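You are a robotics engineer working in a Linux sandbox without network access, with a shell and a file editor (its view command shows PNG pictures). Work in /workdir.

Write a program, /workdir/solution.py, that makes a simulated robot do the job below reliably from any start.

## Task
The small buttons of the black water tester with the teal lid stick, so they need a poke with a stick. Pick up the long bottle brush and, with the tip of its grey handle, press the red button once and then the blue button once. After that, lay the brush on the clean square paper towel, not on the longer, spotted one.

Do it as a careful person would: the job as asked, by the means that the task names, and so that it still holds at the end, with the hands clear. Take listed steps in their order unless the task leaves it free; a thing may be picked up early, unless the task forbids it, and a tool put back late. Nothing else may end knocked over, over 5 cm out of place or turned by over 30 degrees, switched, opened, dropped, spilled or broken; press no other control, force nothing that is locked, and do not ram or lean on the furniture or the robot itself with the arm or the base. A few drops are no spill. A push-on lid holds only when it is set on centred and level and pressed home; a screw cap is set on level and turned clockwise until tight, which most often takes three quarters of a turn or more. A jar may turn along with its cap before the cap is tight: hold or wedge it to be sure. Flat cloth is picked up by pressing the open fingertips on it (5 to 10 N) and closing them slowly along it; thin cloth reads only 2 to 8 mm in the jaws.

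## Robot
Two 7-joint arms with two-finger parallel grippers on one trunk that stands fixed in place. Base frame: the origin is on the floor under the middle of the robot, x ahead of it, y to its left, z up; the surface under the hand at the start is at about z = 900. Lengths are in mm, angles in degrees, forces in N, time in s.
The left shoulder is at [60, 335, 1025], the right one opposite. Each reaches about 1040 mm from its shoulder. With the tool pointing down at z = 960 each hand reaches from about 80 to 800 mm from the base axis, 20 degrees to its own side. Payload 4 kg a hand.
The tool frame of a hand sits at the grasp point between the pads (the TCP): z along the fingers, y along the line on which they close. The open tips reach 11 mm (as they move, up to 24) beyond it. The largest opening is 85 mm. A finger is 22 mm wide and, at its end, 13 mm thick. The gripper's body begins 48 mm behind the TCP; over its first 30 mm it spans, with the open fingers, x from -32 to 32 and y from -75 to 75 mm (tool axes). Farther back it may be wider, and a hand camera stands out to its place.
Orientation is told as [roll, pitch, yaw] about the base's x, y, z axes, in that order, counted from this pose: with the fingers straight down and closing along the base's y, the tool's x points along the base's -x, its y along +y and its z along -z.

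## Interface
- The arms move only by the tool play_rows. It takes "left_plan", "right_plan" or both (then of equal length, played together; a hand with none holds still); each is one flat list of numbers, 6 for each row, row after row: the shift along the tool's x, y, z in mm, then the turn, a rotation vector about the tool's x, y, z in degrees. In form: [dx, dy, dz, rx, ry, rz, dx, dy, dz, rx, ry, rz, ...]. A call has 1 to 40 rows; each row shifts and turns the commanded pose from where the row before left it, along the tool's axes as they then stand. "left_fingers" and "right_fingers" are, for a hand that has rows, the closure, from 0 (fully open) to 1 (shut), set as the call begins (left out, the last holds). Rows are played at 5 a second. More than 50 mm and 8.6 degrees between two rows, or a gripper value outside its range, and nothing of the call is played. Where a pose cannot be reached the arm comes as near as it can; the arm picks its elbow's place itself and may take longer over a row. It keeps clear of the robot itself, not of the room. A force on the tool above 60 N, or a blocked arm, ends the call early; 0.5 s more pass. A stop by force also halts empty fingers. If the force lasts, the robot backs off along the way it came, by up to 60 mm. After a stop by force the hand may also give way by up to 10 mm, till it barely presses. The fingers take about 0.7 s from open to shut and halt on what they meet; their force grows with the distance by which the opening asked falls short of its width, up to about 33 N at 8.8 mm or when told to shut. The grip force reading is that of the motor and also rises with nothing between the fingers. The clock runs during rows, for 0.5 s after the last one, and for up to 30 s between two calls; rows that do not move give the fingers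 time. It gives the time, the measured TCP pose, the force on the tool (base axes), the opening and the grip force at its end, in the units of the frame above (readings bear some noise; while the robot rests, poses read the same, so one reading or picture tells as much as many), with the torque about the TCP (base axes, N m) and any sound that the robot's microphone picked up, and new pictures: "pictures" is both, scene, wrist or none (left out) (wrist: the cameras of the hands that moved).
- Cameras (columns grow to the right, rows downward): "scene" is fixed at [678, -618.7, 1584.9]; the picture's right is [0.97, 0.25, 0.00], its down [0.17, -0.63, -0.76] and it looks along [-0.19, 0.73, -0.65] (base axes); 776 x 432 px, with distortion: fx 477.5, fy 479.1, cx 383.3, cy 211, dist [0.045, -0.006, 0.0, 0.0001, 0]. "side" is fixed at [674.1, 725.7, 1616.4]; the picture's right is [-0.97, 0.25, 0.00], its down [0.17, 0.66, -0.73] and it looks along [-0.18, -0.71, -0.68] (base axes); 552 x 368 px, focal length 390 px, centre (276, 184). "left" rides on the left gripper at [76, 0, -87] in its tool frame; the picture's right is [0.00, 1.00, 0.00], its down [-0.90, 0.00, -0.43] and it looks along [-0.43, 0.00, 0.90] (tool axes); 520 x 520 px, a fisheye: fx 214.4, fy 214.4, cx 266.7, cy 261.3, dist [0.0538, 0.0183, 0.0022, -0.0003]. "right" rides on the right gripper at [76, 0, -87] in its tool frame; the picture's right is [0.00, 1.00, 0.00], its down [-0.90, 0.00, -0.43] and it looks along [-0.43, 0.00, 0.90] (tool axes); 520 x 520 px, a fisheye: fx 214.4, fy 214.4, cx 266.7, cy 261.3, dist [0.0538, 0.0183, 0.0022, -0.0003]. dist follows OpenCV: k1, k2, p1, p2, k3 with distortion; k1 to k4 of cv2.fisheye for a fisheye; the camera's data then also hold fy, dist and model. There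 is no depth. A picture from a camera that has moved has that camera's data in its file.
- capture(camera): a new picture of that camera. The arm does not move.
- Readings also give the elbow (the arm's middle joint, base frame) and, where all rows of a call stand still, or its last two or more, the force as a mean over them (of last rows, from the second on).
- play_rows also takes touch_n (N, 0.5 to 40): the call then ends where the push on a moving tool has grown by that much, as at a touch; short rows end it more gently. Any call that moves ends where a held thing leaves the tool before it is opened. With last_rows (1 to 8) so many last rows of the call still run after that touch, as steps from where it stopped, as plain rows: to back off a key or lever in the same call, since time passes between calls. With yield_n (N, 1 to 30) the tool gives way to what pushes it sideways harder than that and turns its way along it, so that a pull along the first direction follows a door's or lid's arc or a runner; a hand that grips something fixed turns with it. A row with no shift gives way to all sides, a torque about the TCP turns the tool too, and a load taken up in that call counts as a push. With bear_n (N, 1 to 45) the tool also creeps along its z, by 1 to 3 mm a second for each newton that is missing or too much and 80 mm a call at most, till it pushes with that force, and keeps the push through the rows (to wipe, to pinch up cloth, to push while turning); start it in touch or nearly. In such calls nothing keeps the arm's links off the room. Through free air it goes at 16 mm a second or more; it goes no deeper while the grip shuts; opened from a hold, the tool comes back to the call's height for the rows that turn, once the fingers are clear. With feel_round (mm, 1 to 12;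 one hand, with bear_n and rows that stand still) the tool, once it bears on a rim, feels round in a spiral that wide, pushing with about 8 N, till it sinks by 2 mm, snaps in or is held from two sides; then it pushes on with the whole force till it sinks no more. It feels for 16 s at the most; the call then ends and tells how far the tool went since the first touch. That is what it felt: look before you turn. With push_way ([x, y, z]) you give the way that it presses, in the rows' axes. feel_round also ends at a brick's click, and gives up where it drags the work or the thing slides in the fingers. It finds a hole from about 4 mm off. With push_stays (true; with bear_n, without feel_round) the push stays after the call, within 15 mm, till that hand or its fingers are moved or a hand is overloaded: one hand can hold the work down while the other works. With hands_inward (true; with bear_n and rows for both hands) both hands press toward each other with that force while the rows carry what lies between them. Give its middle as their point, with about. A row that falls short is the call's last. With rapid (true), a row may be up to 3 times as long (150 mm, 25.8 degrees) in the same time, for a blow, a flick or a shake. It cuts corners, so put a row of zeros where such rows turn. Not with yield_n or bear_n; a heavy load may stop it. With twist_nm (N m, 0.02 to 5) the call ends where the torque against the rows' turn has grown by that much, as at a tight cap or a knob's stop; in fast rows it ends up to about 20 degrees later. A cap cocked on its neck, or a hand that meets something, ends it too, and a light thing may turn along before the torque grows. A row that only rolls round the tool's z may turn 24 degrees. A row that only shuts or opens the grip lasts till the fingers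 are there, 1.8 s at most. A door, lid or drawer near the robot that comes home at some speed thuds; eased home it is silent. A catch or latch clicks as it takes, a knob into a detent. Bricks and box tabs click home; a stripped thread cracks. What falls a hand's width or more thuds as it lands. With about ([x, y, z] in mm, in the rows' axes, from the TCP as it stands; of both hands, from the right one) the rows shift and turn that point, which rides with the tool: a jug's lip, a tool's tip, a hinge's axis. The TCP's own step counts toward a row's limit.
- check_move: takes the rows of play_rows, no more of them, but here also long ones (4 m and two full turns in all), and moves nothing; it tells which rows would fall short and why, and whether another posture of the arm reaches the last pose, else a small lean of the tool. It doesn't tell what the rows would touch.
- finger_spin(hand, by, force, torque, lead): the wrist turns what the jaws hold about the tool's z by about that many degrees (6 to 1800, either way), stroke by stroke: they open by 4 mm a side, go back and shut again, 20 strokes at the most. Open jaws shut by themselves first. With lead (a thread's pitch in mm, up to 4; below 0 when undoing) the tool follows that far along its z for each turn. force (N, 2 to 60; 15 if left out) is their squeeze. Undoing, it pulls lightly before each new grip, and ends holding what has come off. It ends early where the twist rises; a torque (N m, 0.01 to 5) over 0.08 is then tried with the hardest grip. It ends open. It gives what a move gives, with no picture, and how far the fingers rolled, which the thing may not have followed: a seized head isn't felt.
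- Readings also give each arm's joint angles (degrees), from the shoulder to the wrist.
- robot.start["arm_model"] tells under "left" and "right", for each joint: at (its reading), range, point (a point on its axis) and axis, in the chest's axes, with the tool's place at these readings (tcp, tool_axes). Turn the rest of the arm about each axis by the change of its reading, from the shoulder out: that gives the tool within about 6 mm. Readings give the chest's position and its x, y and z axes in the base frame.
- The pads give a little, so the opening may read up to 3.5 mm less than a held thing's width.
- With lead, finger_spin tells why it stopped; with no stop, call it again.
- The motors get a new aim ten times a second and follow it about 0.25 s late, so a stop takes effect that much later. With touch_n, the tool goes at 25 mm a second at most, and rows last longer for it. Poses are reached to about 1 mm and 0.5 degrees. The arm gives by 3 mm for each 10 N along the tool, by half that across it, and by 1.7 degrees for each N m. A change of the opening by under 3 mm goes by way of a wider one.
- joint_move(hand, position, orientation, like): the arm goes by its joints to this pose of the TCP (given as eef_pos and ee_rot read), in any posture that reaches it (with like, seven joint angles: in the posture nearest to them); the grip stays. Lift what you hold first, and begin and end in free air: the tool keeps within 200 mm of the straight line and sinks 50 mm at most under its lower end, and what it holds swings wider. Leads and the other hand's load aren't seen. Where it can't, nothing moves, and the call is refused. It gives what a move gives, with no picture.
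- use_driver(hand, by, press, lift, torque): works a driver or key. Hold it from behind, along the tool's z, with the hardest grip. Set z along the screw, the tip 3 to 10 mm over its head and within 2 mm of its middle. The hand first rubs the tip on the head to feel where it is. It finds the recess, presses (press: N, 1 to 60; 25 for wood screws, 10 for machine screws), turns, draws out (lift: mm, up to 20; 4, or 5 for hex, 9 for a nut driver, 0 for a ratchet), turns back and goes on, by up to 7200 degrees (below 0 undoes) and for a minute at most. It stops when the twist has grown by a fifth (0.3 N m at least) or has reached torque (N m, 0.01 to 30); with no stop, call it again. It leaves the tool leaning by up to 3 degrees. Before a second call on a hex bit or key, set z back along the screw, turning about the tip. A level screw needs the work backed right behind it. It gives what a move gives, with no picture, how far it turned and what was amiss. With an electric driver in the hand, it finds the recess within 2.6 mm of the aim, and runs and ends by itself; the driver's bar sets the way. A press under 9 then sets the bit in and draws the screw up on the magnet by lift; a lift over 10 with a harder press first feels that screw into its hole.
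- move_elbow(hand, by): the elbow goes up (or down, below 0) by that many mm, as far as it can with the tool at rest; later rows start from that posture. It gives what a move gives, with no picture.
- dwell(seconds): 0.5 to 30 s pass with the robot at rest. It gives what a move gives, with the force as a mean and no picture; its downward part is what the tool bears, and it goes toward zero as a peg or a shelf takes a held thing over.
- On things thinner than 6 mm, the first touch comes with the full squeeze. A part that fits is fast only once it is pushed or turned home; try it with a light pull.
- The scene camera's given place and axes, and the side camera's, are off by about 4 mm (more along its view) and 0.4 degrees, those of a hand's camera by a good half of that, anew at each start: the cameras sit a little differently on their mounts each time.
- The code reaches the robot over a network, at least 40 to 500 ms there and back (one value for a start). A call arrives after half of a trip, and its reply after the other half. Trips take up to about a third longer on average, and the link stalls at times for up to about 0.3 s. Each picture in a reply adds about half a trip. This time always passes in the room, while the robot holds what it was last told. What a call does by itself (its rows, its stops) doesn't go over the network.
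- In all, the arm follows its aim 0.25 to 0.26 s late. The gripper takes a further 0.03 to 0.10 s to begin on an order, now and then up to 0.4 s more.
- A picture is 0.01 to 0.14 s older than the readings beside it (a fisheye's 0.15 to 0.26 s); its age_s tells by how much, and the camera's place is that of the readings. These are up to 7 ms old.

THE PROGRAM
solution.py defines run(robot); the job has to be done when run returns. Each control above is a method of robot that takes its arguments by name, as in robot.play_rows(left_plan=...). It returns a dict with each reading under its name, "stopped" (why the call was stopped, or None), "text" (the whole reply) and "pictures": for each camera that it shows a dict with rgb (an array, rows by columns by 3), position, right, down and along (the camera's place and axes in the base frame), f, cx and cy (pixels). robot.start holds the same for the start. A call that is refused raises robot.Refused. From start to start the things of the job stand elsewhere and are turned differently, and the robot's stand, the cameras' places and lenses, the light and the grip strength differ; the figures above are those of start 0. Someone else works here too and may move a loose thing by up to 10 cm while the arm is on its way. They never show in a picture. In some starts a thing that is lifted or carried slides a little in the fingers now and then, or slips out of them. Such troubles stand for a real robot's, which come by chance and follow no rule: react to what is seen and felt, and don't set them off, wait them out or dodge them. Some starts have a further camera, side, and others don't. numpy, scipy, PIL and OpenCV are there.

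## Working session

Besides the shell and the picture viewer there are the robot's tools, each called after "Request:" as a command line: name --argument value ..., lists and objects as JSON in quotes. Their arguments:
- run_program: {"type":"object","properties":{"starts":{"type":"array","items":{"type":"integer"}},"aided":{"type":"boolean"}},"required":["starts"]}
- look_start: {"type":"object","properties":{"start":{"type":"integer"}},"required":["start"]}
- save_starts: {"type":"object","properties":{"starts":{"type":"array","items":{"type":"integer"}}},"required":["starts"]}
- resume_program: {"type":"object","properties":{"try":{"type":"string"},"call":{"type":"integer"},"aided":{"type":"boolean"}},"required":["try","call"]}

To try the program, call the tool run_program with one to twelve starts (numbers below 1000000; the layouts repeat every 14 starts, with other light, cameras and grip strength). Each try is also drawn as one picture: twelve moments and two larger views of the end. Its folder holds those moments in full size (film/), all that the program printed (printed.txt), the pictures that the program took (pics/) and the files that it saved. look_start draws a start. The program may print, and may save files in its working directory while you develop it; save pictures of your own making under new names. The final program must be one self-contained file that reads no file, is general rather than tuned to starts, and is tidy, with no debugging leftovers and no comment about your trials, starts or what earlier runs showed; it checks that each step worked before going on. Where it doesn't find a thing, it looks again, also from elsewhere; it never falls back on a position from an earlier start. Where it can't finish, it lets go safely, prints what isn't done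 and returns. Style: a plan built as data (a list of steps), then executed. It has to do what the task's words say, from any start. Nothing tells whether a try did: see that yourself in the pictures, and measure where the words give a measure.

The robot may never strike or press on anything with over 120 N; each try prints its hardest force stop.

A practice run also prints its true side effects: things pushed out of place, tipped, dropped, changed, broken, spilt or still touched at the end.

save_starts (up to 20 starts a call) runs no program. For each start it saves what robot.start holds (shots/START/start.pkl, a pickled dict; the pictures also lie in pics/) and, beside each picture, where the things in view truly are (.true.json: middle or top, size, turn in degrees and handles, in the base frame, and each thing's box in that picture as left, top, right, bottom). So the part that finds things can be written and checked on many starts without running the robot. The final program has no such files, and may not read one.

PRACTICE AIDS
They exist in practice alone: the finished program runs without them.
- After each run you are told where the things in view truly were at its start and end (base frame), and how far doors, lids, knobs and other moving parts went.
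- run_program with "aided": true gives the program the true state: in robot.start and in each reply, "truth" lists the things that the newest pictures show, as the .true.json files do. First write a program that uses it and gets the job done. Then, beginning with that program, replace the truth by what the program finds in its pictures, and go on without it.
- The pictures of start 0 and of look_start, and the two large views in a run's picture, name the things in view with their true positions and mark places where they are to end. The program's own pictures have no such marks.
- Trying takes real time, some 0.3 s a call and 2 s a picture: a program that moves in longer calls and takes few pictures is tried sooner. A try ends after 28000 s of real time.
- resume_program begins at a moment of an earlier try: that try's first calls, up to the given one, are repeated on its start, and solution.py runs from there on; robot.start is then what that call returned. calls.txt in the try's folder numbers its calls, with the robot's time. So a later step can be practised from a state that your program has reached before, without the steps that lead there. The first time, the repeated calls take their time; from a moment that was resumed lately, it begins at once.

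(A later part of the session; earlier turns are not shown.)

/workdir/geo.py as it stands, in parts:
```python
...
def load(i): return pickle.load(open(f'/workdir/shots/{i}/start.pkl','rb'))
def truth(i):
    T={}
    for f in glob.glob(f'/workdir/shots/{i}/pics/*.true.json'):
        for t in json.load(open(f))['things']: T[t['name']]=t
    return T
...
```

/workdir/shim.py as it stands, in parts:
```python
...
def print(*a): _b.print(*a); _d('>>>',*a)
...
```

```bash
cd /workdir && cat src/f_arm.py src/g_job.py
```

```text
# ---------------------------------------------------------------- the arms

STILL = [0.0] * 6


@dataclass
class Pose:
    """The TCP's place, the heading of the camera's side, and how far the fingers rise toward it."""
    position: np.ndarray
    heading: float
    pitch: float

    @property
    def axes(self):
        turn = Rotation.from_euler("ZY", [self.heading, -self.pitch], degrees=True)
        return turn.as_matrix() @ np.diag([1.0, -1.0, -1.0])

    def backed(self, distance):
        return replace(self, position=self.position - distance * self.axes[:, 2])

    def raised(self, height):
        return replace(self, position=self.position + height * UP)


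class Arm:
    """One arm. Its heading is counted on past 180, so that it tells how the wrist is wound."""

    LEVEL_TOOL = np.diag([-1.0, 1.0, -1.0])

    def __init__(self, robot, side):
        self.robot, self.side = robot, side
        self.outward = 1.0 if side == "left" else -1.0
        self.shoulder = np.multiply(SHOULDER, (1.0, self.outward, 1.0))
        self.held, self.clicks = None, 0
        self._read(robot.start, -180.0 * self.outward)
        self.mount_offset = mount_offset(View(robot.start["pictures"][side]))

    def _read(self, reply, expected_heading):
        self.opening = reply[self.side + "_gripper_width"]
        self.axes = Rotation.from_euler("xyz", reply[self.side + "_ee_rot"], degrees=True).as_matrix() @ self.LEVEL_TOOL
        self.pose = Pose(np.array(reply[self.side + "_eef_pos"], float),
                         expected_heading + wrap(heading_of(self.axes[:, 1]) + 90 - expected_heading),
                         float(np.degrees(np.arctan2(self.axes[2, 0], -self.axes[2, 2]))))

    def look(self):
        return View(self.robot.capture(camera=self.side)["pictures"][self.side], self.opening, self.mount_offset)

    def rows_through(self, goals, pace, turn=7.5):
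        """Rows of at most pace mm and turn degrees that lead from here through the goals."""
        position, axes, start, rows = self.pose.position, self.axes, self.pose, []
        for goal in goals:
            shift = goal.position - start.position
            swing, tilt = goal.heading - start.heading, goal.pitch - start.pitch
            count = int(max(np.linalg.norm(shift) / pace, np.hypot(swing, tilt) / turn)) + 1
            for part in np.arange(1, count + 1) / count:
                pose = Pose(start.position + part * shift, start.heading + part * swing, start.pitch + part * tilt)
                rotation = Rotation.from_matrix(axes.T @ pose.axes).as_rotvec(degrees=True)
                rows.append([*(pose.position - position) @ axes, *rotation])
                position, axes = pose.position, pose.axes
            start = goal
        return rows

    def play(self, rows, opening=None, **options):
        """Play rows, 20 a call; False if they were stopped. Raises if the held brush is gone."""
        if opening is not None:
            options[self.side + "_fingers"] = 1.0 - opening / FULL_OPENING
        for first in range(0, len(rows), 20):
            plan = np.ravel(rows[first:first + 20]).tolist()
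            reply = self.robot.play_rows(**{self.side + "_plan": plan}, **options)
            self._read(reply, self.pose.heading)
            self.clicks += (reply.get("heard") or "").count("click")
            if self.held is not None and not self.grips_handle:
                self.held = None
                raise Setback("the brush slipped out of the fingers")
            if reply["stopped"]:
                return False
        return True

    def move(self, *goals, pace=40.0, opening=None):
        """Go through the goals in free air and come to rest."""
        played = self.play(self.rows_through(goals, pace) + [STILL], opening)
        if not played or np.linalg.norm(self.pose.position - goals[-1].position) > 12.0:
            raise Setback(f"the {self.side} arm did not get to its goal")

    def feel(self, goal, pace, force):
        """Go toward the goal till the tool touches something; gives the distance that is left."""
        self.play(self.rows_through([goal], pace), touch_n=force)
        return np.linalg.norm(self.pose.position - goal.position)

    def set_opening(self, opening):
        self.play([STILL] * 5, opening)

    def unwind_to(self, pose):
        """Go to a pose by the joints, into the posture with the elbow up and the wrist unwound."""
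        orientation = Rotation.from_matrix(pose.axes @ self.LEVEL_TOOL).as_euler("xyz", degrees=True)
        reply = self.robot.joint_move(hand=self.side, position=pose.position.tolist(),
                                      orientation=orientation.tolist(), like=[19, -7, 0, 96, 0, 71, -9])
        self._read(reply, pose.heading)
        self.move(pose, opening=FULL_OPENING)

    def withdraw(self):
        """Open an empty hand and take it up and toward the shoulder."""
        if self.opening < RELEASE_OPENING - 5.0:
            self.set_opening(RELEASE_OPENING)
        height = max(CLEAR_Z - self.pose.position[2], 0.0)
        way = UP + 0.5 * unit((self.shoulder - self.pose.position) * (1.0, 1.0, 0.0))
        self.play(self.rows_through([self.pose.raised(height / 4),
                                     replace(self.pose, position=self.pose.position + height * way)], 30.0))

    def reaches(self, grip):
        """Whether a grip and the way to it are in reach, with some room to lift."""
        if np.linalg.norm(grip.backed(WRIST_TO_TCP).raised(30.0).position - self.shoulder) > SHOULDER_TO_WRIST:
            return False
        plan = np.ravel(self.rows_through([grip.backed(HOVER), grip], 100.0, 25.0)).tolist()
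        return "every row is in reach" in self.robot.check_move(**{self.side + "_plan": plan})["text"]

    def grip_for(self, brush):
        """A pose for gripping the lying brush that this arm reaches, or None."""
        for extra_turn, tilt in product((0.0, 360.0, -360.0), (16.0, 24.0, 8.0, 30.0)):
            grip = grip_pose(brush, brush.heading, tilt)
            neutral = heading_of(grip.backed(WRIST_TO_TCP).position - self.shoulder) + 10.0 * self.outward
            grip.heading = neutral + wrap(grip.heading - neutral) + extra_turn
            if abs(grip.heading - neutral) < 210.0 and self.reaches(grip):
                return grip
        return None

    @property
    def grips_handle(self):
        return 13.0 < self.opening < 30.0

    @property
    def brush(self):
        """Where the held brush is now."""
        return Brush(self.pose.position + self.axes @ self.held.tip, self.axes @ self.held.axis)

    def hold(self, brush):
        """Note how the brush sits in the hand; the pads keep it in the plane between them."""
        in_plane = self.axes * (1.0, 0.0, 1.0)
        self.held = Brush((brush.tip - self.pose.position) @ in_plane, unit(brush.axis @ in_plane))

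    def posing(self, length, point, heading, slope):
        """The pose that puts the held brush's part at this length on the point."""
        lean = np.degrees(np.arctan2(-self.held.axis[2], self.held.axis[0]))
        pose = Pose(point, heading, slope - lean)
        return replace(pose, position=point - pose.axes @ self.held.at(length))


def grip_pose(brush, near_heading, tilt):
    """The pose that takes a lying brush's handle between the fingertips, leaning toward the bristles."""
    pose = Pose(brush.at(GRIP_AT), near_heading + wrap(brush.heading - near_heading), -tilt)
    return pose.backed(GRIP_DEPTH / np.cos(np.radians(tilt)))


def carry_pose(place, heading, pitch):
    """The pose that carries the brush's middle over a place, clear of what stands on the counter."""
    position = place - (BRUSH_LENGTH / 2 - GRIP_AT) * direction(heading)
    return Pose(np.array([position[0], position[1], CARRY_Z]), heading, pitch)
# ---------------------------------------------------------------- the job

# Pairs of poses (left, right) from which the hand cameras search the counter, tried in turn.
LOOKOUTS = [[Pose(np.array(position), heading, pitch) for position, heading, pitch in pair] for pair in (
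    (((370.0, 200.0, 1170.0), 0.0, 30.0), ((370.0, -200.0, 1170.0), 15.0, 30.0)),
    (((450.0, 430.0, 1190.0), -25.0, 30.0), ((440.0, 0.0, 1170.0), 10.0, 25.0)),
    (((440.0, 60.0, 1170.0), -10.0, 35.0), ((400.0, -380.0, 1190.0), 30.0, 25.0)),
)]
LEFT_PARKED = Pose(np.array([330.0, 520.0, 1200.0]), -45.0, 45.0)
RIGHT_PARKED = Pose(np.array([330.0, -480.0, 1200.0]), 45.0, 45.0)

# Places and headings in the tester's frame.
BUTTONS = {"red": (0.0, 0.0, 0.0), "blue": (0.0, RED_TO_BLUE, 0.0)}
OPEN_COUNTER = (-265.0, 15.0, -BUTTON_HEIGHT)
TIP_WAITS = (-140.0, 70.0, 50.0)
CAMERA_WATCHES = (-75.0, -160.0, 85.0)
PRESS_HEADING = -10.0
WATCH_HEADING = 58.0


class Job:
    """What is known of the room, and the actions that the plan's steps are made of."""

    def __init__(self, robot):
        self.robot = robot
        self.left, self.right = self.arms = Arm(robot, "left"), Arm(robot, "right")
        self.brush = self.tester = self.towel = None
        self.done = set()

    def look(self):
        """A view from each camera: left hand, right hand, then the fixed ones."""
        fixed = [name for name in self.robot.start["pictures"] if name not in ("left", "right")]
        return ([arm.look() for arm in self.arms]
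                + [View(self.robot.capture(camera=name)["pictures"][name]) for name in fixed])

    def views_from_lookouts(self):
        """The pictures taken so far, after each further pair of lookouts."""
        views = []
        for poses in LOOKOUTS:
            inward = [arm.outward * (arm.pose.position - pose.position)[1] for arm, pose in zip(self.arms, poses)]
            for index in np.argsort(inward):
                self.arms[index].unwind_to(poses[index])
            views += self.look()
            yield views

    def survey(self):
        for views in self.views_from_lookouts():
            tester, towel, self.brush = find_tester(views), find_towel(views), spot_brush(views)
            self.tester, self.towel = tester or self.tester, towel or self.towel
            if tester and towel and self.brush.score > 1.15:
                return
        seen = {"tester": self.tester, "clean towel": self.towel, "brush": self.brush.score > 0.5}
        if not all(seen.values()):
            raise Setback("cannot find the " + " and the ".join(name for name in seen if not seen[name]))

    def take_brush(self):
        """Pick the brush up with the left hand; where that cannot reach, the right brings it nearer first."""
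        self.right.move(RIGHT_PARKED)
        grip = self.left.grip_for(self.brush)
        if grip is None:
            self.left.move(LEFT_PARKED)
            self.pick_up(self.right, self.right.grip_for(self.brush))
            nearer = 0.4 * self.brush.middle + 0.6 * self.tester.at(OPEN_COUNTER)
            self.set_down(self.right, nearer, self.right.pose.heading)
            self.right.move(RIGHT_PARKED)
            grip = self.left.grip_for(self.brush)
        self.pick_up(self.left, grip)
        self.left.move(carry_pose(self.tester.at(OPEN_COUNTER), grip.heading, grip.pitch), self.ready(), pace=30.0)

    def track_brush(self, arm, tolerance):
        """See with a hand's camera that the brush still lies where it did, and refine its pose."""
        seen = fit_lying(arm.look(), self.brush)
        shift = seen.at(GRIP_AT) - self.brush.at(GRIP_AT)
        moved = np.abs([shift @ direction(self.brush.heading + turn) for turn in (0.0, 90.0)])
        if seen.score < 0.45 or np.any(moved > tolerance):
            raise Setback("the brush is not where it was seen")
        self.brush = seen

    def pick_up(self, arm, grip):
        if grip is None:
            raise Setback("the brush is out of reach")
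        arm.move(grip.backed(HOVER))
        self.track_brush(arm, (35.0, 16.0))
        grip = grip_pose(self.brush, grip.heading, -grip.pitch)
        arm.move(grip.backed(55.0), pace=20.0, opening=63.0)
        self.track_brush(arm, (16.0, 7.0))
        grip = grip_pose(self.brush, grip.heading, -grip.pitch)
        if arm.feel(grip, 15.0, 6.0) > 6.0:
            raise Setback("something is in the way of the fingers")
        self.track_brush(arm, (16.0, 7.0))
        arm.set_opening(0.0)
        if not arm.grips_handle:
            raise Setback("the fingers missed the handle")
        arm.hold(self.brush)
        arm.move(arm.pose.raised(30.0), pace=12.0)

    def set_down(self, arm, place, heading):
        """Lower the brush, with its middle over a place, till it touches; let go and withdraw."""
        rest = arm.posing(0.0, lying(place, BRUSH_LENGTH / 2, heading).tip, heading, REST_SLOPE)
        arm.move(rest.raised(35.0), pace=25.0)
        arm.feel(rest.raised(-5.0), 2.5, 3.0)
        self.brush = lying(arm.brush.at(GRIP_AT), GRIP_AT, arm.pose.heading)
        arm.held = None
        arm.withdraw()

    def ready(self):
        """The left hand's pose over the open counter, turned for pressing."""
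        return carry_pose(self.tester.at(OPEN_COUNTER), self.tester.heading + PRESS_HEADING, 0.0)

    def pointing(self, offset):
        """The left hand's pose with the brush upright and its tip at this place of the tester."""
        return self.left.posing(0.0, self.tester.at(offset), self.tester.heading + PRESS_HEADING, 90.0)

    def face_tester(self):
        """Stand the brush upright before the tester, and locate the buttons from close by."""
        self.left.move(self.pointing(TIP_WAITS))
        for height in (0.0, 30.0):
            self.right.move(Pose(self.tester.at(CAMERA_WATCHES) + height * UP, self.tester.heading + WATCH_HEADING, 73.0))
            seen = find_tester([self.right.look()], around(self.tester.origin, 200.0))
            if seen:
                self.tester = seen
                return
        raise Setback("the buttons are not where they were seen")

    def aim(self, button, height):
        """Bring the tip to this height over a button; gives the right hand's view of it there."""
        place = np.add(BUTTONS[button], height * UP)
        for _ in range(4):
            self.left.move(self.pointing(place), pace=25.0)
            view = self.right.look()
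            seen = fit_held(view, self.left.brush, self.left.axes[:, 1])
            if seen.score < 0.6:
                raise Setback("the handle is not seen over the button")
            self.left.hold(seen)
            if np.linalg.norm(self.left.brush.tip - self.tester.at(place)) < 2.0 + height / 10:
                return view
        raise Setback("the tip does not stay over the button")

    def press(self, button):
        """One short, brisk stroke. It is repeated only if nothing clicked and the display stayed the same."""
        self.aim(button, 30.0)
        for depth in (9.0, 11.0, 13.0):
            text, clicks = display_text(self.aim(button, 5.0), self.tester), self.left.clicks
            stroke = self.left.brush.tip[2] - self.tester.origin[2] + depth
            try:
                upward = np.r_[self.left.axes[2], 0.0, 0.0, 0.0]
                self.left.play([-stroke * upward, STILL, STILL, 42.0 * upward, STILL])
            finally:
                if self.left.clicks > clicks:
                    self.done.add(button)
            if np.count_nonzero(display_text(self.right.look(), self.tester) ^ text) > 60:
                self.done.add(button)
                return
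            if button in self.done:
                print(f"The {button} button clicked, but the display did not change.")
                return
        raise Setback(f"the {button} button does not respond")

    def lay_on_towel(self):
        """Lay the brush along the towel's diagonal, as it is longer than the towel's side."""
        for _ in range(3):
            self.left.move(carry_pose(self.towel.origin, self.towel.heading - 45.0, 0.0))
            self.right.move(Pose(self.towel.origin + (-140.0, -290.0, 200.0), 60.0, 55.0))
            towel = find_towel([self.right.look()], around(self.towel.origin, 320.0))
            if towel is None:
                raise Setback("the clean towel is not where it was seen")
            moved, self.towel = np.linalg.norm(towel.origin - self.towel.origin), towel
            if moved < 20.0:
                break
        self.set_down(self.left, self.towel.origin, self.towel.heading - 45.0)

    def check_towel(self):
        """With the hands clear, see that the brush lies on the towel."""
        for views in self.views_from_lookouts():
            brush = spot_brush(views, around(self.towel.origin, 300.0))
            if brush.score > 0.5:
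                break
        if brush.score <= 0.5 or np.linalg.norm((brush.middle - self.towel.origin)[:2]) > 45.0:
            raise Setback("the brush is not on the towel")
        self.done.add("towel")

    def let_go(self):
        """Put the brush, if it is still held, on the open counter, and withdraw both hands."""
        with suppress(Setback, self.robot.Refused):
            if self.left.held is not None:
                self.right.move(RIGHT_PARKED)
                self.left.move(self.left.pose.raised(20.0), self.ready())
        for arm in self.arms:
            with suppress(Setback, self.robot.Refused):
                if arm.held is not None:
                    self.set_down(arm, arm.brush.middle, arm.pose.heading)
            with suppress(Setback, self.robot.Refused):
                if arm.held is None:
                    arm.withdraw()


# ---------------------------------------------------------------- the plan

@dataclass
class Step:
    """An action, and the goal for whose sake it is done; once that is reached, the step is skipped."""
    goal: str
    action: Callable
    arguments: tuple = ()


GOALS = {"red": "press the red button",
         "blue": "press the blue button",
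         "towel": "lay the brush on the clean towel"}

PLAN = [
    Step("towel", Job.survey),
    Step("towel", Job.take_brush),
    Step("blue", Job.face_tester),
    Step("red", Job.press, ("red",)),
    Step("blue", Job.press, ("blue",)),
    Step("towel", Job.lay_on_towel),
    Step("towel", Job.check_towel),
]


def run(robot):
    job = Job(robot)
    for _ in range(ATTEMPTS):
        try:
            for step in PLAN:
                if step.goal not in job.done:
                    step.action(job, *step.arguments)
            print("Done: both buttons are pressed and the brush lies on the clean towel.")
            return
        except (Setback, robot.Refused) as setback:
            print(f"Setback: {setback}.")
            job.let_go()
    print("Not done: " + "; ".join(text for goal, text in GOALS.items() if goal not in job.done) + ".")
```

```bash
cd /workdir && cat shim.py && cat x2.py && cat t23.py && cat r2.py && cat v.py && cat hd.py && ls runs
```

```text
import sys as _sys, pickle as _pickle, time as _time, builtins as _b
_dev=open('dev.txt','w'); _LOG=[]; _T={}; _S=dict(job=None,clock=0,read={})
def _d(*a): _b.print(*a,file=_dev,flush=True)
def print(*a): _b.print(*a); _d('>>>',*a)
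def _where():
    f=_sys._getframe(2); n=[]
    while f:
        if isinstance(f.f_locals.get('self'),Job) and f.f_code.co_name not in('look','views_from_lookouts','<listcomp>','<genexpr>'): n.append(f.f_code.co_name)
        f=f.f_back
    return '.'.join(n[::-1])
def _things(r):
    tr=r.get('truth') or []; tr=tr['things'] if isinstance(tr,dict) else tr
    return {t['name']:t for t in tr}
class _Robot:
    def __init__(s,r): s.r=r; s.start=r.start; s.Refused=r.Refused; _T.update(_things(r.start)); _S['read']={k:v for k,v in r.start.items() if k not in('pictures','truth','arm_model')}
    def __getattr__(s,name):
        def call(**kw):
            w=_where()
            try: r=getattr(s.r,name)(**kw)
            except s.r.Refused as e: _d('REFUSED',w,name,e); raise
            if name=='capture':
                c=kw['camera']; _T.update(_things(r)); _LOG.append(dict(tag=w,cam=c,pic=r['pictures'][c],truth=r.get('truth'),read=_S['read'],cpu=_time.process_time()))
            elif name=='check_move': _d('    check',r['text'][:200])
            else:
                _S['read']={k:v for k,v in r.items() if k not in('pictures','truth')}
                h=kw.get('hand') or ('left' if 'left_plan' in kw else 'right')
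                _d(f"[{r['clock']}] {w} {name[:5]} {h[0]} n={len(kw.get(h+'_plan',[]))//6} p={np.round(r[h+'_eef_pos']).astype(int)} F={r[h+'_force']} w={r[h+'_gripper_width']} q={np.round(r[h+'_joint angles']).astype(int)} e={np.round(r[h+'_elbow']).astype(int)} {r.get('heard') or ''} {(r['stopped'] or '')[:90]}")
            return r
        return call
def _true_brush():
    t=_T.get('bottle brush')
    if not t: return None
    h=np.array(t['handles'][0]); d=unit(np.array(t['centre'])-h)
    if t['tilt']<3: d=direction(t['yaw'],4.8)
    elif _S['job'].left.held is not None: d=Rotation.from_rotvec(-_S['job'].left.axes[:,1]*np.radians(4.5)).apply(d)
    return Brush(h-55*d,d)
def _wrap(name):
    f=globals()[name]
    def g(*a,**k):
        t0=_time.process_time(); r=f(*a,**k); s=''
        if isinstance(r,Brush):
            s=f'score {r.score:.2f} tip {r.tip.round(1)} hd {r.heading:.0f}'; t=_true_brush()
            if name!='spot_brush': s+=f' shift {(r.tip-a[1].tip).round(1)} {np.degrees(np.arccos(min(1,r.axis@a[1].axis))):.1f}'
            if t: s+=f' ERR {(r.tip-t.tip).round(1)} {np.degrees(np.arccos(min(1,r.axis@t.axis))):.1f}'
        elif isinstance(r,Spot):
            s=f'score {r.score:.2f} at {r.origin.round(1)} hd {r.heading:.1f}'
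            t=_T.get('power button' if name=='find_tester' else 'spare paper towel')
            if t: s+=f" ERR {(r.origin-(t['handles'][0] if name=='find_tester' else t['centre'])).round(1)}"
        elif name=='display_text': s=f'lit {r.sum()}'
        else: s=str(None if r is None else np.round(r,1))
        _d(f'    #{len(_LOG)-1} {name} {s} ({_time.process_time()-t0:.1f}s)'); return r
    globals()[name]=g
for _n in('spot_brush','fit_lying','fit_held','find_tester','find_towel','display_text','mount_offset'): _wrap(_n)
_init=Job.__init__
def _init2(s,r): _S['job']=s; _init(s,r)
Job.__init__=_init2
_run=run
def run(robot):
    for c,p in robot.start['pictures'].items(): _LOG.append(dict(tag='start',cam=c,pic=p,truth=robot.start.get('truth'),read={k:v for k,v in robot.start.items() if k not in('pictures','truth')}))
    try: _run(_Robot(robot))
    finally: _pickle.dump(_LOG,open('log.pkl','wb'))
def run(robot):
    job=Job(robot); out=[]
    for _ in range(4):
        try: job.survey(); job.take_brush(); job.face_tester(); job.aim('red',30.); break
        except Setback as e: job.let_go()
    L=job.left; rng=np.random.default_rng(int(abs(job.tester.origin[0]*1e4)))
    def look():
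        r=robot.capture(camera='right'); tr=r['truth']; tr=tr['things'] if isinstance(tr,dict) else tr
        t=[t for t in tr if t['name']=='bottle brush'][0]; v=View(r['pictures']['right'],85,job.right.mount_offset)
        return int(display_text(v,job.tester).sum()>60),t['handles'][0][2]-55-L.pose.position[2],v
    try:
        s,dz,v=look()
        for i in range(90):
            h=rng.uniform(1,11); st=(18,25,33)[i%3]
            if i%9==0: L.hold(fit_held(v,L.brush,L.axes[:,1]))
            L.move(job.pointing((0,0,h)),pace=25.); h=L.pose.position[2]+dz-969; z0=L.pose.position[2]
            u=np.r_[L.axes[2],0,0,0]; c0=L.clicks
            r=robot.play_rows(left_plan=np.ravel([-st*u,STILL,STILL]).tolist()); c1=(r.get('heard') or '').count('click'); L._read(r,L.pose.heading); z1=L.pose.position[2]
            L.play([42*u]); b,dz,v=look()
            out.append((h,st,b!=s,c1,L.clicks-c0,r['left_force'][2],z0-z1,L.opening)); s=b
    except Setback as e: print(e)
    np.savetxt('res.txt',out,'%.1f'); print(len(out))
from hd import *
import sys
def fit2(view, brush, closing_axis):
    out=[]
    for k,grid in enumerate(((steps(12.0, 3.0), steps(6, 1.5), steps(10.0, 2.0)),(steps(5.0, 0.5), steps(2.5, 0.5), steps(2., 0.5)))):
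        along, aside, turned = (part.reshape(-1, 1) for part in np.meshgrid(*grid))
        across = np.cross(closing_axis, brush.axis)
        axes = np.cos(np.radians(turned)) * brush.axis + np.sin(np.radians(turned)) * across
        G = Guesses(view, brush.at(GRIP_AT) + along * brush.axis + aside * across - GRIP_AT * axes, axes)
        s = G.read(view.grey, BESIDE_FINGERS).mean((1, 2, 3)) * (0.75 * G.edges(SIDE_OUTLINE) @ HELD_WEIGHTS + 0.25 * G.wire())
        brush=G.best(s)
    for T in(1e-4,.005,.01,.02):
        w=np.exp((s-s.max())/T); out.append(w@G.tips/w.sum())
    return np.array(out)
rng=np.random.default_rng(0); E={}
for n,v,b,y in held_cases(('023_*',)):
    if 'start21' in n: continue
    a=np.radians(rng.uniform(-3,3)); ac=np.cross(y,b.axis); ax=np.cos(a)*b.axis+np.sin(a)*ac
    p=Brush(b.at(GRIP_AT)+rng.uniform(-3,3)*b.axis+rng.uniform(-2,2)*ac-GRIP_AT*ax,ax)
    d=fit2(v,p,y)-b.tip; E.setdefault(n.split('#')[0],[]).append(np.c_[d@b.axis,d@ac])
A=np.concatenate([np.array(e) for e in E.values()]); W=np.concatenate([np.array(e)-np.mean(e,0) for e in E.values()])
print(A.mean(0).round(2).tolist(),A.std(0).round(2).tolist(),W.std(0).round(2).tolist(),sep='\n')
import numpy as np,glob,sys
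A=[]
for f in sorted(glob.glob(f'runs/{sys.argv[1]}_*/res.txt')):
    a=np.loadtxt(f); A.append(a); bad=(a[:,2]==0)|(a[:,3]!=1)|(a[:,4]!=0)
    print(f,len(a),'w',a[0,7],a[-1,7],[tuple(r[:6].tolist()) for r in a[bad]])
a=np.vstack(A); bad=(a[:,2]==0)|(a[:,3]!=1)|(a[:,4]!=0)
for st in np.unique(a[:,1]):
    m=a[:,1]==st; print(st,'F',np.percentile(a[m,5],[0,50,100]),' '.join(f'{h}:{bad[k].sum()}/{k.sum()}' for h in range(-2,16,2) for k in [m&(a[:,0]>=h)&(a[:,0]<h+2)] if k.any()))
import sys
from data import *
run=sys.argv[1]; L=pickle.load(open(f'/workdir/runs/{run}/log.pkl','rb'))
ims=[]
for i in map(int,sys.argv[2:]):
    a=L[i]['pic']['rgb']; a=cv2.resize(a,(520*a.shape[1]//a.shape[0],520)).copy(); cv2.putText(a,f"{i} {L[i]['tag']} {L[i]['cam']}",(3,18),0,.6,(255,255,0),1); ims.append(a)
save('z.png',np.hstack(ims))
from data import *
from vis import *
def held_cases(pats=('004_*','02*_*')):
    """(name, view, true brush, closing axis, nominal brush)"""
    for pat in pats:
      for f in sorted(glob.glob(f'/workdir/runs/{pat}/log.pkl')):
        L=pickle.load(open(f,'rb')); name=f.split('/')[-2]
        off=mount_offset(View([e for e in L if e['cam']=='right'][0]['pic']))
        for i,e in enumerate(L):
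            if e['cam']!='right' or e['tag'] not in('over','press.aim') or not e['truth']: continue
            T=things(e['truth'])
            if 'bottle brush' not in T: continue
            if e['tag']=='over':
                l=View(L[i+1]['pic']); R=l.tool_axes; p=l.position-R@l.CAMERA_IN_TOOL
            else: R=Rotation.from_euler('xyz',e['read']['left_ee_rot'],degrees=True).as_matrix()@np.diag([-1.,1,-1]); p=np.array(e['read']['left_eef_pos'])
            t=T['bottle brush']; h=np.array(t['handles'][0]); u=unit(np.array(t['centre'])-h); y=R[:,1]
            u=Rotation.from_rotvec(-y*np.radians(4.5)).apply(u); u=unit(u-y*(u@y)); tip=h-55*u; tip-=y*((tip-p)@y)
            yield f'{name}#{i}',View(e['pic'],85,off),Brush(tip,u),y
if __name__=='__main__':
    A=[];O=[];ims=[]
    for n,v,b,y in held_cases():
        G=Guesses(v,b.tip[None],b.axis[None]); c=np.dstack([v.tones-(np.dstack([blur(v.tones,1.),v.speckle])-v.contrast)[...,:3]]).astype(np.float32)
        r=G.read(c,OUTLINE).mean(3)[0]; A.append(r[0]); O.append(r[1])
        ims.append(G.read(v.rgb,lattice(np.arange(270,-30,-1.),steps(35,1.)))[0].astype(np.uint8))
    A=np.array(A);O=np.array(O)
    for k in range(16): print(k,*[np.percentile(A[:,k,c],[3,50,97]).round(2) for c in range(3)],'| out',np.percentile(O[:,k,0],[3,50,97]).round(2))
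    ims=ims[::max(1,len(ims)//48)][:48]; n=len(ims)//3
    save('z.png',np.vstack([np.hstack(ims[j*n:j*n+n]) for j in range(3)]))
002_start6
003_start0
003_start1
003_start2
003_start3
003_start4
003_start5
004_start10
004_start11
004_start12
004_start13
004_start3
004_start4
004_start5
004_start7
004_start8
004_start9
005_start13
006_start13
007_start13
008_start13
009_start13
010_start13
011_start13
012_start13
013_start4
014_start4
015_start4
016_start4
017_start4
018_start13
019_start13
020_start0
020_start1
021_start10
021_start11
021_start12
021_start13
021_start2
021_start3
021_start4
021_start5
021_start6
021_start7
021_start8
021_start9
022_start13
023_start20
023_start21
023_start22
023_start23
023_start24
023_start25
023_start26
023_start27
023_start28
023_start29
023_start30
023_start31
024_start20
024_start22
024_start23
024_start24
024_start27
024_start28
024_start29
024_start31
025_start20
025_start22
025_start23
025_start24
025_start28
025_start31
```

```bash
cd /workdir && grep -l "take_brush.set_down" runs/02[1-3]*/dev.txt; echo; cut -c1-200 runs/023_start30/dev.txt | head -90; cat kin.py | head -60
```

```text
runs/023_start30/dev.txt

    #3 mount_offset [ 1.   1.3 -7.2] (0.0s)
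    #3 mount_offset [ 0.2  1.1 -0.4] (0.0s)
[8.8] survey joint r n=0 p=[ 370 -200 1170] F=[0.2, 0.0, -0.8] w=85.3 q=[ 20 -18  -6 105   4  63 -11] e=[ -61 -376 1426]  
[9.9] survey play_ r n=2 p=[ 370 -200 1171] F=[0.8, -0.2, 0.3] w=85.3 q=[ 19 -18  -6 106   4  63 -12] e=[ -61 -379 1420]  
[20.1] survey joint l n=0 p=[ 370  200 1170] F=[0.5, 0.7, 0.1] w=85.2 q=[  7 -16 -21 103   9  66 -30] e=[ -62  352 1429]  
[21.5] survey play_ l n=2 p=[ 370  200 1171] F=[0.4, -0.6, 0.1] w=85.2 q=[  7 -17 -21 103   9  66 -31] e=[ -62  350 1426]  
    #7 find_tester score 0.00 at [879.4  56.4 969. ] hd 0.3 ERR [-0.6  1.4  0. ] (7.8s)
    #7 find_towel score 0.91 at [549.7 349.8 900. ] hd -3.0 ERR [-0.3 -0.2  0. ] (0.5s)
    #7 spot_brush score 2.39 tip [ 547.3 -277.4  908.7] hd 85 ERR [3.  5.  0.3] 2.0 (1.4s)
[35.4] take_brush play_ r n=9 p=[ 330 -481 1199] F=[-0.4, -0.1, 0.4] w=85.3 q=[ 54 -49  59  94   7  82  51] e=[-114 -589 1306]  
    check every row is in reach
[39.6] take_brush.pick_up play_ l n=15 p=[ 558 -150 1046] F=[-0.2, 0.1, -0.2] w=85.2 q=[  26   50  -30   39    4   80 -128] e=[ 349  197 1301]  
    #8 fit_lying score 0.80 tip [ 543.  -280.9  908.7] hd 82 shift [-4.3 -3.5  0. ] 2.5 ERR [-1.3  1.5  0.3] 0.5 (0.2s)
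[42.0] take_brush.pick_up play_ l n=5 p=[ 555 -188  977] F=[-0.1, 0.5, -0.3] w=63.2 q=[  29   55  -29   42    4   73 -127] e=[ 364  172 1272]  
    #9 fit_lying score 0.16 tip [ 570.3 -247.8  908.7] hd 89 shift [27.2 33.2  0. ] 6.5 ERR [-20.   17.6   4.4] 23.9 (0.2s)
>>> Setback: the brush is not where it was seen.
[44.7] let_go play_ l n=6 p=[ 509 -138 1110] F=[-0.2, -0.6, -0.2] w=63.2 q=[  25   42  -32   43    2   84 -130] e=[ 315  217 1339]  
[45.9] let_go play_ r n=2 p=[ 330 -480 1199] F=[0.0, -0.4, 0.3] w=85.3 q=[ 54 -48  58  95   7  82  51] e=[-114 -588 1307]  
[51.8] survey joint l n=0 p=[ 370  200 1170] F=[-0.7, -0.5, -0.5] w=63.2 q=[  8 -17 -20 104   9  65 -31] e=[ -59  353 1426]  
[53.0] survey play_ l n=2 p=[ 370  200 1170] F=[-0.6, -1.0, 0.7] w=85.5 q=[  8 -16 -21 103   9  66 -31] e=[ -58  351 1429]  
[57.1] survey joint r n=0 p=[ 370 -200 1170] F=[-0.4, 0.7, -0.5] w=85.3 q=[ 22 -18  -4 106   5  63 -12] e=[ -60 -382 1426]  
[58.2] survey play_ r n=2 p=[ 369 -200 1170] F=[-0.6, 0.0, -0.5] w=85.3 q=[ 22 -18  -4 105   5  63 -12] e=[ -59 -384 1426]  
    #13 find_tester score 0.00 at [879.4  56.5 969. ] hd 0.3 ERR [-0.6  1.5  0. ] (3.0s)
    #13 find_towel score 0.91 at [549.7 349.8 900. ] hd -3.0 ERR [-0.3 -0.2  0. ] (0.4s)
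    #13 spot_brush score 2.48 tip [ 591.9 -257.7  908.7] hd 65 ERR [1.7 7.6 4.4] 4.3 (1.5s)
[67.3] take_brush play_ r n=9 p=[ 331 -481 1200] F=[-0.1, 0.5, -0.6] w=85.3 q=[ 54 -48  58  94   7  82  51] e=[-115 -589 1309]  
[70.3] take_brush play_ l n=10 p=[ 329  522 1200] F=[0.1, -0.2, 0.1] w=85.5 q=[ 61 -55  57  89  15  88  47] e=[-101  632 1269]  
    check right hand would fall short: row 5 (row 5: joint 6 at its end (1 is at the shoulder); short by 10.0 mm and 1.0 degrees; another posture of the arm reaches the last pose)
    check every row is in reach
[76.2] take_brush.pick_up play_ r n=13 p=[ 628 -179 1056] F=[-0.1, 0.3, -0.9] w=85.3 q=[ 30  50  46  35 -28 108  62] e=[ 343 -174 1296]  
    #14 fit_lying score 0.90 tip [ 587.8 -263.5  908.7] hd 63 shift [-4.2 -5.8  0. ] 2.0 ERR [-2.5  1.8  4.4] 4.9 (0.3s)
[78.6] take_brush.pick_up play_ r n=5 p=[ 623 -194  981] F=[0.8, -1.0, 0.0] w=63.1 q=[ 35  49  49  53 -28  93  65] e=[ 327 -150 1296]  
    #15 fit_lying score 0.87 tip [ 586.4 -266.2  908.7] hd 63 shift [-1.4 -2.7  0. ] 0.0 ERR [-3.9 -0.9  4.4] 4.9 (0.3s)
[82.3] take_brush.pick_up play_ r n=4 p=[ 618 -204  928] F=[-0.7, 0.2, 0.2] w=63.1 q=[ 37  51  49  62 -29  84  68] e=[ 329 -141 1286]  
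    #16 fit_lying score 0.85 tip [ 585.9 -265.9  908.7] hd 63 shift [-0.5  0.3  0. ] 0.5 ERR [-4.4 -0.6  4.4] 5.1 (0.3s)
[85.2] take_brush.pick_up play_ r n=5 p=[ 618 -204  928] F=[0.0, 1.1, 0.3] w=24.4 q=[ 37  51  49  62 -29  84  68] e=[ 328 -139 1283]  
[86.7] take_brush.pick_up play_ r n=4 p=[ 618 -206  958] F=[0.1, 0.2, -0.2] w=24.4 q=[ 36  49  49  59 -28  88  67] e=[ 325 -150 1293]  
[88.7] take_brush.set_down play_ r n=6 p=[589 -90 962] F=[0.3, 0.1, -0.9] w=24.4 q=[ 45  51  48  53 -29  93  55] e=[ 300 -102 1282]  
[92.7] take_brush.set_down play_ r n=16 p=[591 -91 928] F=[-0.7, 0.0, 0.7] w=24.4 q=[ 46  53  49  57 -30  88  56] e=[ 302  -92 1272]  stopped in row 16 (right hand): the force on the tool changed by a
[94.7] take_brush.set_down play_ r n=5 p=[591 -91 928] F=[0.8, 0.7, 0.0] w=47.2 q=[ 46  53  49  57 -30  88  56] e=[ 302  -92 1272]  
[97.1] take_brush.set_down play_ r n=8 p=[ 508 -129 1109] F=[0.1, 0.5, 0.4] w=47.2 q=[ 51  35  52  56 -21 104  55] e=[ 221 -143 1369]  
[100.2] take_brush play_ r n=12 p=[ 329 -479 1201] F=[-0.4, 0.4, -0.5] w=47.2 q=[ 45 -38  66  95  -6  82  67] e=[-112 -519 1361]  
>>> Setback: the brush is out of reach.
[101.4] let_go play_ l n=2 p=[ 330  521 1200] F=[0.0, 0.7, 0.0] w=85.5 q=[ 61 -55  57  89  15  88  47] e=[-101  632 1269]  
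[102.6] let_go play_ r n=2 p=[ 329 -478 1201] F=[-0.5, 0.3, -0.2] w=47.2 q=[ 45 -38  66  95  -6  82  66] e=[-112 -519 1363]  
[107.4] survey joint r n=0 p=[ 370 -200 1170] F=[0.3, 0.0, -1.0] w=47.2 q=[ 21 -18  -5 106   5  63 -12] e=[ -60 -383 1422]  
[108.6] survey play_ r n=2 p=[ 370 -199 1171] F=[-0.2, 0.1, 1.0] w=85.1 q=[ 21 -18  -4 105   4  63 -12] e=[ -60 -383 1422]  
[113.4] survey joint l n=0 p=[ 370  200 1170] F=[0.3, -0.9, 0.6] w=85.5 q=[  8 -16 -20 104  10  66 -31] e=[ -56  354 1426]  
[114.6] survey play_ l n=2 p=[ 370  200 1170] F=[-0.1, -0.2, -0.2] w=85.5 q=[  8 -16 -20 103  10  66 -31] e=[ -58  353 1428]  
    #20 find_tester score 0.00 at [879.7  56.5 969. ] hd 0.5 ERR [-0.3  1.5  0. ] (2.5s)
    #20 find_towel score 0.90 at [549.7 349.8 900. ] hd -3.0 ERR [-0.3 -0.2  0. ] (0.3s)
    #20 spot_brush score 2.61 tip [ 565.6 -143.9  908.7] hd 65 ERR [3.3 7.4 4.4] 4.3 (1.4s)
[123.0] take_brush play_ r n=9 p=[ 329 -481 1199] F=[-0.9, 0.6, 0.9] w=85.1 q=[ 53 -47  60  95   5  82  53] e=[-116 -581 1314]  
    check every row is in reach
[126.6] take_brush.pick_up play_ l n=13 p=[ 623  -19 1042] F=[-0.5, -0.6, -0.1] w=85.5 q=[ 14  59 -26  22  -8 101 -94] e=[ 410  251 1247]  
    #21 fit_lying score 0.85 tip [ 558.8 -152.9  908.7] hd 63 shift [-6.7 -8.9  0. ] 2.0 ERR [-3.4 -1.6  4.4] 4.9 (0.3s)
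[129.2] take_brush.pick_up play_ l n=6 p=[606 -61 975] F=[0.0, 0.1, 0.3] w=63.1 q=[ 16  59 -26  35  -8  88 -92] e=[ 407  241 1246]  
    #22 fit_lying score 0.83 tip [ 557.5 -153.3  908.7] hd 63 shift [-1.3 -0.4  0. ] 0.0 ERR [-4.8 -2.   4.4] 4.9 (0.3s)
[132.9] take_brush.pick_up play_ l n=4 p=[592 -86 928] F=[0.1, -0.4, 0.5] w=63.1 q=[ 16  60 -27  43  -7  79 -92] e=[ 408  233 1237]  
    #23 fit_lying score 0.85 tip [ 555.6 -158.   908.7] hd 63 shift [-1.9 -4.6  0. ] 0.5 ERR [-6.7 -6.6  4.4] 5.1 (0.3s)
[135.9] take_brush.pick_up play_ l n=5 p=[592 -86 928] F=[-0.5, -0.1, 0.3] w=24.6 q=[ 17  60 -27  42  -7  79 -92] e=[ 410  232 1240]  
[137.5] take_brush.pick_up play_ l n=4 p=[591 -85 958] F=[-0.3, -0.8, -1.0] w=24.6 q=[ 17  59 -27  39  -7  83 -94] e=[ 404  230 1245]  
[141.4] take_brush play_ l n=16 p=[ 518   85 1038] F=[-0.3, 0.3, -0.7] w=24.6 q=[ 10  34 -35  67  19  84 -32] e=[ 290  298 1376]  
[144.1] face_tester play_ l n=9 p=[ 726  127 1101] F=[0.2, 0.2, -1.0] w=24.6 q=[ 14  23 -10  93  57  16 -61] e=[ 220  296 1410]  
[148.4] face_tester play_ r n=17 p=[ 805 -104 1054] F=[0.6, 0.1, 0.0] w=85.1 q=[146 -73 100  72  14  26  61] e=[ 401 -544 1157]  
    #24 find_tester score 0.00 at [880.1  55.5 969. ] hd -0.6 ERR [0.1 0.5 0. ] (0.1s)
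[151.3] press.aim play_ l n=8 p=[ 867   58 1081] F=[0.4, -0.2, -0.4] w=24.6 q=[ 12  46 -22  57  51  30 -43] e=[ 360  270 1319]  
    #25 fit_held score 0.92 tip [ 879.7   55.5 1007.6] hd -48 shift [ 0.5 -0.1  9. ] 0.0 ERR [0.6 2.1 0.6] 2.1 (1.1s)
[153.9] press.aim play_ l n=2 p=[ 867   58 1071] F=[-0.8, 0.4, 0.0] w=24.6 q=[ 12  46 -21  59  51  28 -44] e=[ 358  272 1316]  
    #26 fit_held score 0.91 tip [879.7  55.3 997.5] hd 29 shift [-0.3  0.1 -1. ] 0.2 ERR [ 0.5  0.9 -0.5] 1.5 (0.5s)
[155.9] press.aim play_ l n=2 p=[ 867   58 1048] F=[0.4, -0.9, -0.9] w=24.6 q=[ 14  47 -16  62  54  24 -50] e=[ 357  257 1314]  
    #27 fit_held score 0.88 tip [879.4  56.2 972.2] hd -10 shift [-0.8  0.1 -1.5] 0.3 ERR [-0.3  1.9 -1.8] 1.8 (0.6s)
    #27 display_text lit 0 (0.0s)
[159.4] press play_ l n=5 p=[ 866   58 1076] F=[0.6, 0.1, 0.1] w=24.6 q=[ 14  46 -19  59  51  28 -45] e=[ 352  264 1319] click, click 
    #28 display_text lit 0 (0.1s)
>>> The red button clicked, but the display did not change.
[161.4] press.aim play_ l n=3 p=[ 868  101 1074] F=[-0.2, -0.3, -1.1] w=24.6 q=[  8  44 -20  64  50  24 -43] e=[ 349  294 1330]  
    #29 fit_held score 0.90 tip [ 882.9   98.2 1001.3] hd 166 shift [ 1.8 -0.3  2.5] 0.7 ERR [0.9 0.8 1.3] 1.7 (0.6s)
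[164.5] press.aim play_ l n=3 p=[ 867  101 1048] F=[-0.4, -0.1, -0.7] w=24.6 q=[  9  45 -18  66  51  22 -45] e=[ 356  289 1326]  
    #30 fit_held score 0.85 tip [878.7  99.1 974.9] hd -11 shift [-1.6  0.3 -0.5] 0.5 ERR [-0.4  1.3 -0.2] 1.4 (0.6s)
    #30 display_text lit 0 (0.0s)
[167.3] press play_ l n=5 p=[ 867  102 1075] F=[-0.1, 0.6, 0.1] w=24.6 q=[  7  45 -24  62  51  26 -42] e=[ 351  298 1327] click 
    #31 display_text lit 0 (0.1s)
>>> The blue button clicked, but the display did not change.
[171.4] lay_on_towel play_ l n=14 p=[ 484  421 1042] F=[0.3, 0.8, -0.9] w=24.6 q=[-51  31 -64  84  27  83  35] e=[ 183  499 1389]  
[174.6] lay_on_towel play_ r n=12 p=[ 410   60 1100] F=[-0.6, 0.1, 0.9] w=85.1 q=[136 -15  87 122  -7   5  25] e=[ 141 -393 1435]  
    #32 find_towel score 0.90 at [549.6 357.3 900. ] hd -3.0 ERR [-0.4  7.3  0. ] (0.2s)
[176.9] lay_on_towel.set_down play_ l n=5 p=[489 426 964] F=[1.0, -0.1, -0.2] w=24.6 q=[-22  44 -47  78  44  99  21] e=[ 325  446 1331]  
[181.0] lay_on_towel.set_down play_ l n=17 p=[489 426 928] F=[-0.2, -0.2, 0.1] w=24.6 q=[-23  47 -47  81  45  95  18] e=[ 336  457 1316]  stopped in row 17 (left hand): the force on the tool changed b
[183.0] lay_on_towel.set_down play_ l n=5 p=[489 426 928] F=[-0.5, -0.9, 0.4] w=46.9 q=[-23  47 -47  81  45  95  18] e=[ 336  457 1316]  
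from geo import *
from scipy.spatial.transform import Rotation as Rot
S=np.array([60,335,1025.])
for i in range(14):
    t=truth(i)['bottle brush'];a=np.radians(t['yaw']);u=np.array([np.cos(a),np.sin(a),0]);g=np.array(t['handles'][0])+u*15+[0,0,12]
    out=[]
    for tilt in (-20,-10,0,10,20,30):
        w=g+309.5*(np.cos(np.radians(tilt))*np.array([0,0,1])+np.sin(np.radians(tilt))*u)
        out.append(round(np.linalg.norm(w-S)))
    az=np.degrees(np.arctan2(g[1]-335,g[0]-60))
    print(i,g.round(),t['yaw'],out,'j7',round((az-t['yaw']+180)%360-180))
m=load(0)['arm_model']['left']
P=np.array(m['point']);print(np.linalg.norm(P[3]-P[1]),np.linalg.norm(P[5]-P[3]),np.linalg.norm(np.array(m['tcp'])-P[5]))
```

```bash
cd /workdir && cat data.py vis.py tab.py; for i in 0 1 2 3 4 5 6 7 8 9 10 11 12 13; do python - <<EOF
import json
t=json.load(open('shots/$i/pics/000_scene.true.json')) if __import__('os').path.exists('shots/$i/pics/000_scene.true.json') else None
if t:
    T=t['things'] if isinstance(t,dict) else t
    d={x['name']:x for x in T}
    b=d.get('bottle brush'); p=d.get('power button')
    print($i,b and (b['handles'][0],b['centre'],b['yaw']),p and p['handles'][0])
EOF
done; ls shots/0 shots/0/pics
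```

```text
from geo import *
def things(tr):
    tr=tr['things'] if isinstance(tr,dict) else tr
    return {t['name']:t for t in tr}
def U(h): a=np.radians(h); return np.array([np.cos(a),np.sin(a),0])
def groups(pattern,tag):
    """lists of log entries taken at one moment"""
    for f in sorted(glob.glob(f'/workdir/runs/{pattern}/log.pkl')):
        L=pickle.load(open(f,'rb')); g=[]
        for e in L+[dict(tag=None)]:
            if e['tag']==tag and e['cam'] not in [x['cam'] for x in g]: g.append(e)
            elif g:
                T={}
                for x in g: T.update(things(x['truth']) if x['truth'] else {})
                yield f.split('/')[-2],g,T
                g=[e] if e['tag']==tag else []
def brush(T):
    t=T['bottle brush']; h=np.array(t['handles'][0]); d=np.array(t['centre'])-h
    yaw=t['yaw'] if t['tilt']<8 else np.degrees(np.arctan2(d[1],d[0]))
    return h,yaw
def shots(ids):
    for i in ids:
        s=load(i); T=truth(i)
        yield f'shot{i}',[dict(tag='start',cam=c,pic=p,read=s) for c,p in s['pictures'].items()],T
def cases(pat,tag):
    return shots(range(20)) if pat=='shots' else groups(pat,tag)
import glob
exec('\n\n'.join(open(f).read() for f in sorted(glob.glob('/workdir/src/[a-e]_*.py'))))
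OPEN=dict(start=85,survey=85,park=85,hover=85,low=63,down=63,end=47,lost=85)
def mkview(e):
    c=e['cam']
    if c not in('left','right'): return View(e['pic'])
    w=e['read'].get(c+'_gripper_width')
    if w is None: w=85 if c=='right' else OPEN.get(e['tag'],24)
    return View(e['pic'],w)
import pickle,json,glob,sys,numpy as np,cv2
for i in range(20):
    s=pickle.load(open(f'shots/{i}/start.pkl','rb'))
    T={}
    for f in glob.glob(f'shots/{i}/pics/*.true.json'):
        for t in json.load(open(f))['things']: T[t['name']]=t
    print(i,list(s['pictures']),s['left_eef_pos'],s['right_eef_pos'],s['left_ee_rot'],s['right_ee_rot'],s['chest position'],s['chest axes'][0], s['pictures']['scene']['position'],s['pictures']['scene']['rgb'].shape)
    for n,t in T.items(): print('    ',n,{k:v for k,v in t.items() if k in('centre','size','yaw','handles','corners')})
ims=[]
for i in range(14):
    s=pickle.load(open(f'shots/{i}/start.pkl','rb'))
    im=cv2.resize(s['pictures']['scene']['rgb'][...,::-1],(776,432)); cv2.putText(im,str(i),(10,30),0,1,(0,255,255),2); ims.append(im)
ims+= [ims[0]*0]*4
for k in range(3):
    a=ims[k*6:k*6+6]
    cv2.imwrite(f'm{k}.png',np.vstack([np.hstack(a[j*2:j*2+2]) for j in range(3)]))
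0 ([545.0, -215.0, 913.0], [493.0, -115.0, 932.0], 119.0) [830.0, 105.0, 969.0]
1 ([602.0, 151.0, 913.0], [490.0, 163.0, 932.0], 175.0) [830.0, 105.0, 969.0]
2 ([551.0, -228.0, 913.0], [568.0, -117.0, 932.0], 83.0) [880.0, 55.0, 969.0]
3 ([695.0, 177.0, 913.0], [589.0, 140.0, 932.0], -159.0) [830.0, 55.0, 969.0]
4 ([529.0, -161.0, 913.0], [485.0, -58.0, 932.0], 115.0) [780.0, 155.0, 969.0]
5 ([355.0, 115.0, 913.0], [455.0, 165.0, 932.0], 28.0) [780.0, 155.0, 969.0]
6 ([415.0, 226.0, 913.0], [519.0, 183.0, 932.0], -21.0) [830.0, 105.0, 969.0]
7 ([654.0, 116.0, 913.0], [543.0, 133.0, 932.0], 173.0) [830.0, 55.0, 969.0]
8 ([459.0, 166.0, 912.0], [570.0, 185.0, 932.0], 11.0) [880.0, 105.0, 969.0]
9 ([488.0, -169.0, 913.0], [469.0, -58.0, 932.0], 102.0) [780.0, 105.0, 969.0]
10 ([401.0, 124.0, 913.0], [410.0, 12.0, 932.0], -84.0) [780.0, 55.0, 969.0]
11 ([626.0, -61.0, 913.0], [518.0, -93.0, 932.0], -162.0) [830.0, 55.0, 969.0]
12 ([541.0, 73.0, 913.0], [652.0, 56.0, 932.0], -7.0) [880.0, 55.0, 969.0]
13 ([693.0, 16.0, 913.0], [583.0, -4.0, 932.0], -168.0) [830.0, 105.0, 969.0]
shots/0:
pics
start.pkl

shots/0/pics:
000_left.json
000_left.png
000_left.true.json
000_right.json
000_right.png
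000_right.true.json
000_scene.json
000_scene.png
000_scene.true.json
000_side.json
000_side.png
000_side.true.json
```

```bash
cd /workdir && python - <<'EOF'
from geo import *
for i in range(14):
    T=truth(i); r=np.array(T['power button']['handles'][0])
    print(i,r[:2],'; '.join(f"{n[:12]} {(np.array(t['centre'])[:2]-[r[0],0]).astype(int)} {np.array(t['size']).astype(int)[:2]} {t['yaw']:.0f}" for n,t in T.items() if 'centre' in t and 'button' not in n and 'brush' not in n and (i==0 or t['centre'][1]<0)))
EOF
```

```text
Traceback (most recent call last):
  File "<stdin>", line 4, in <module>
  File "<stdin>", line 4, in <genexpr>
KeyError: 'size'
```

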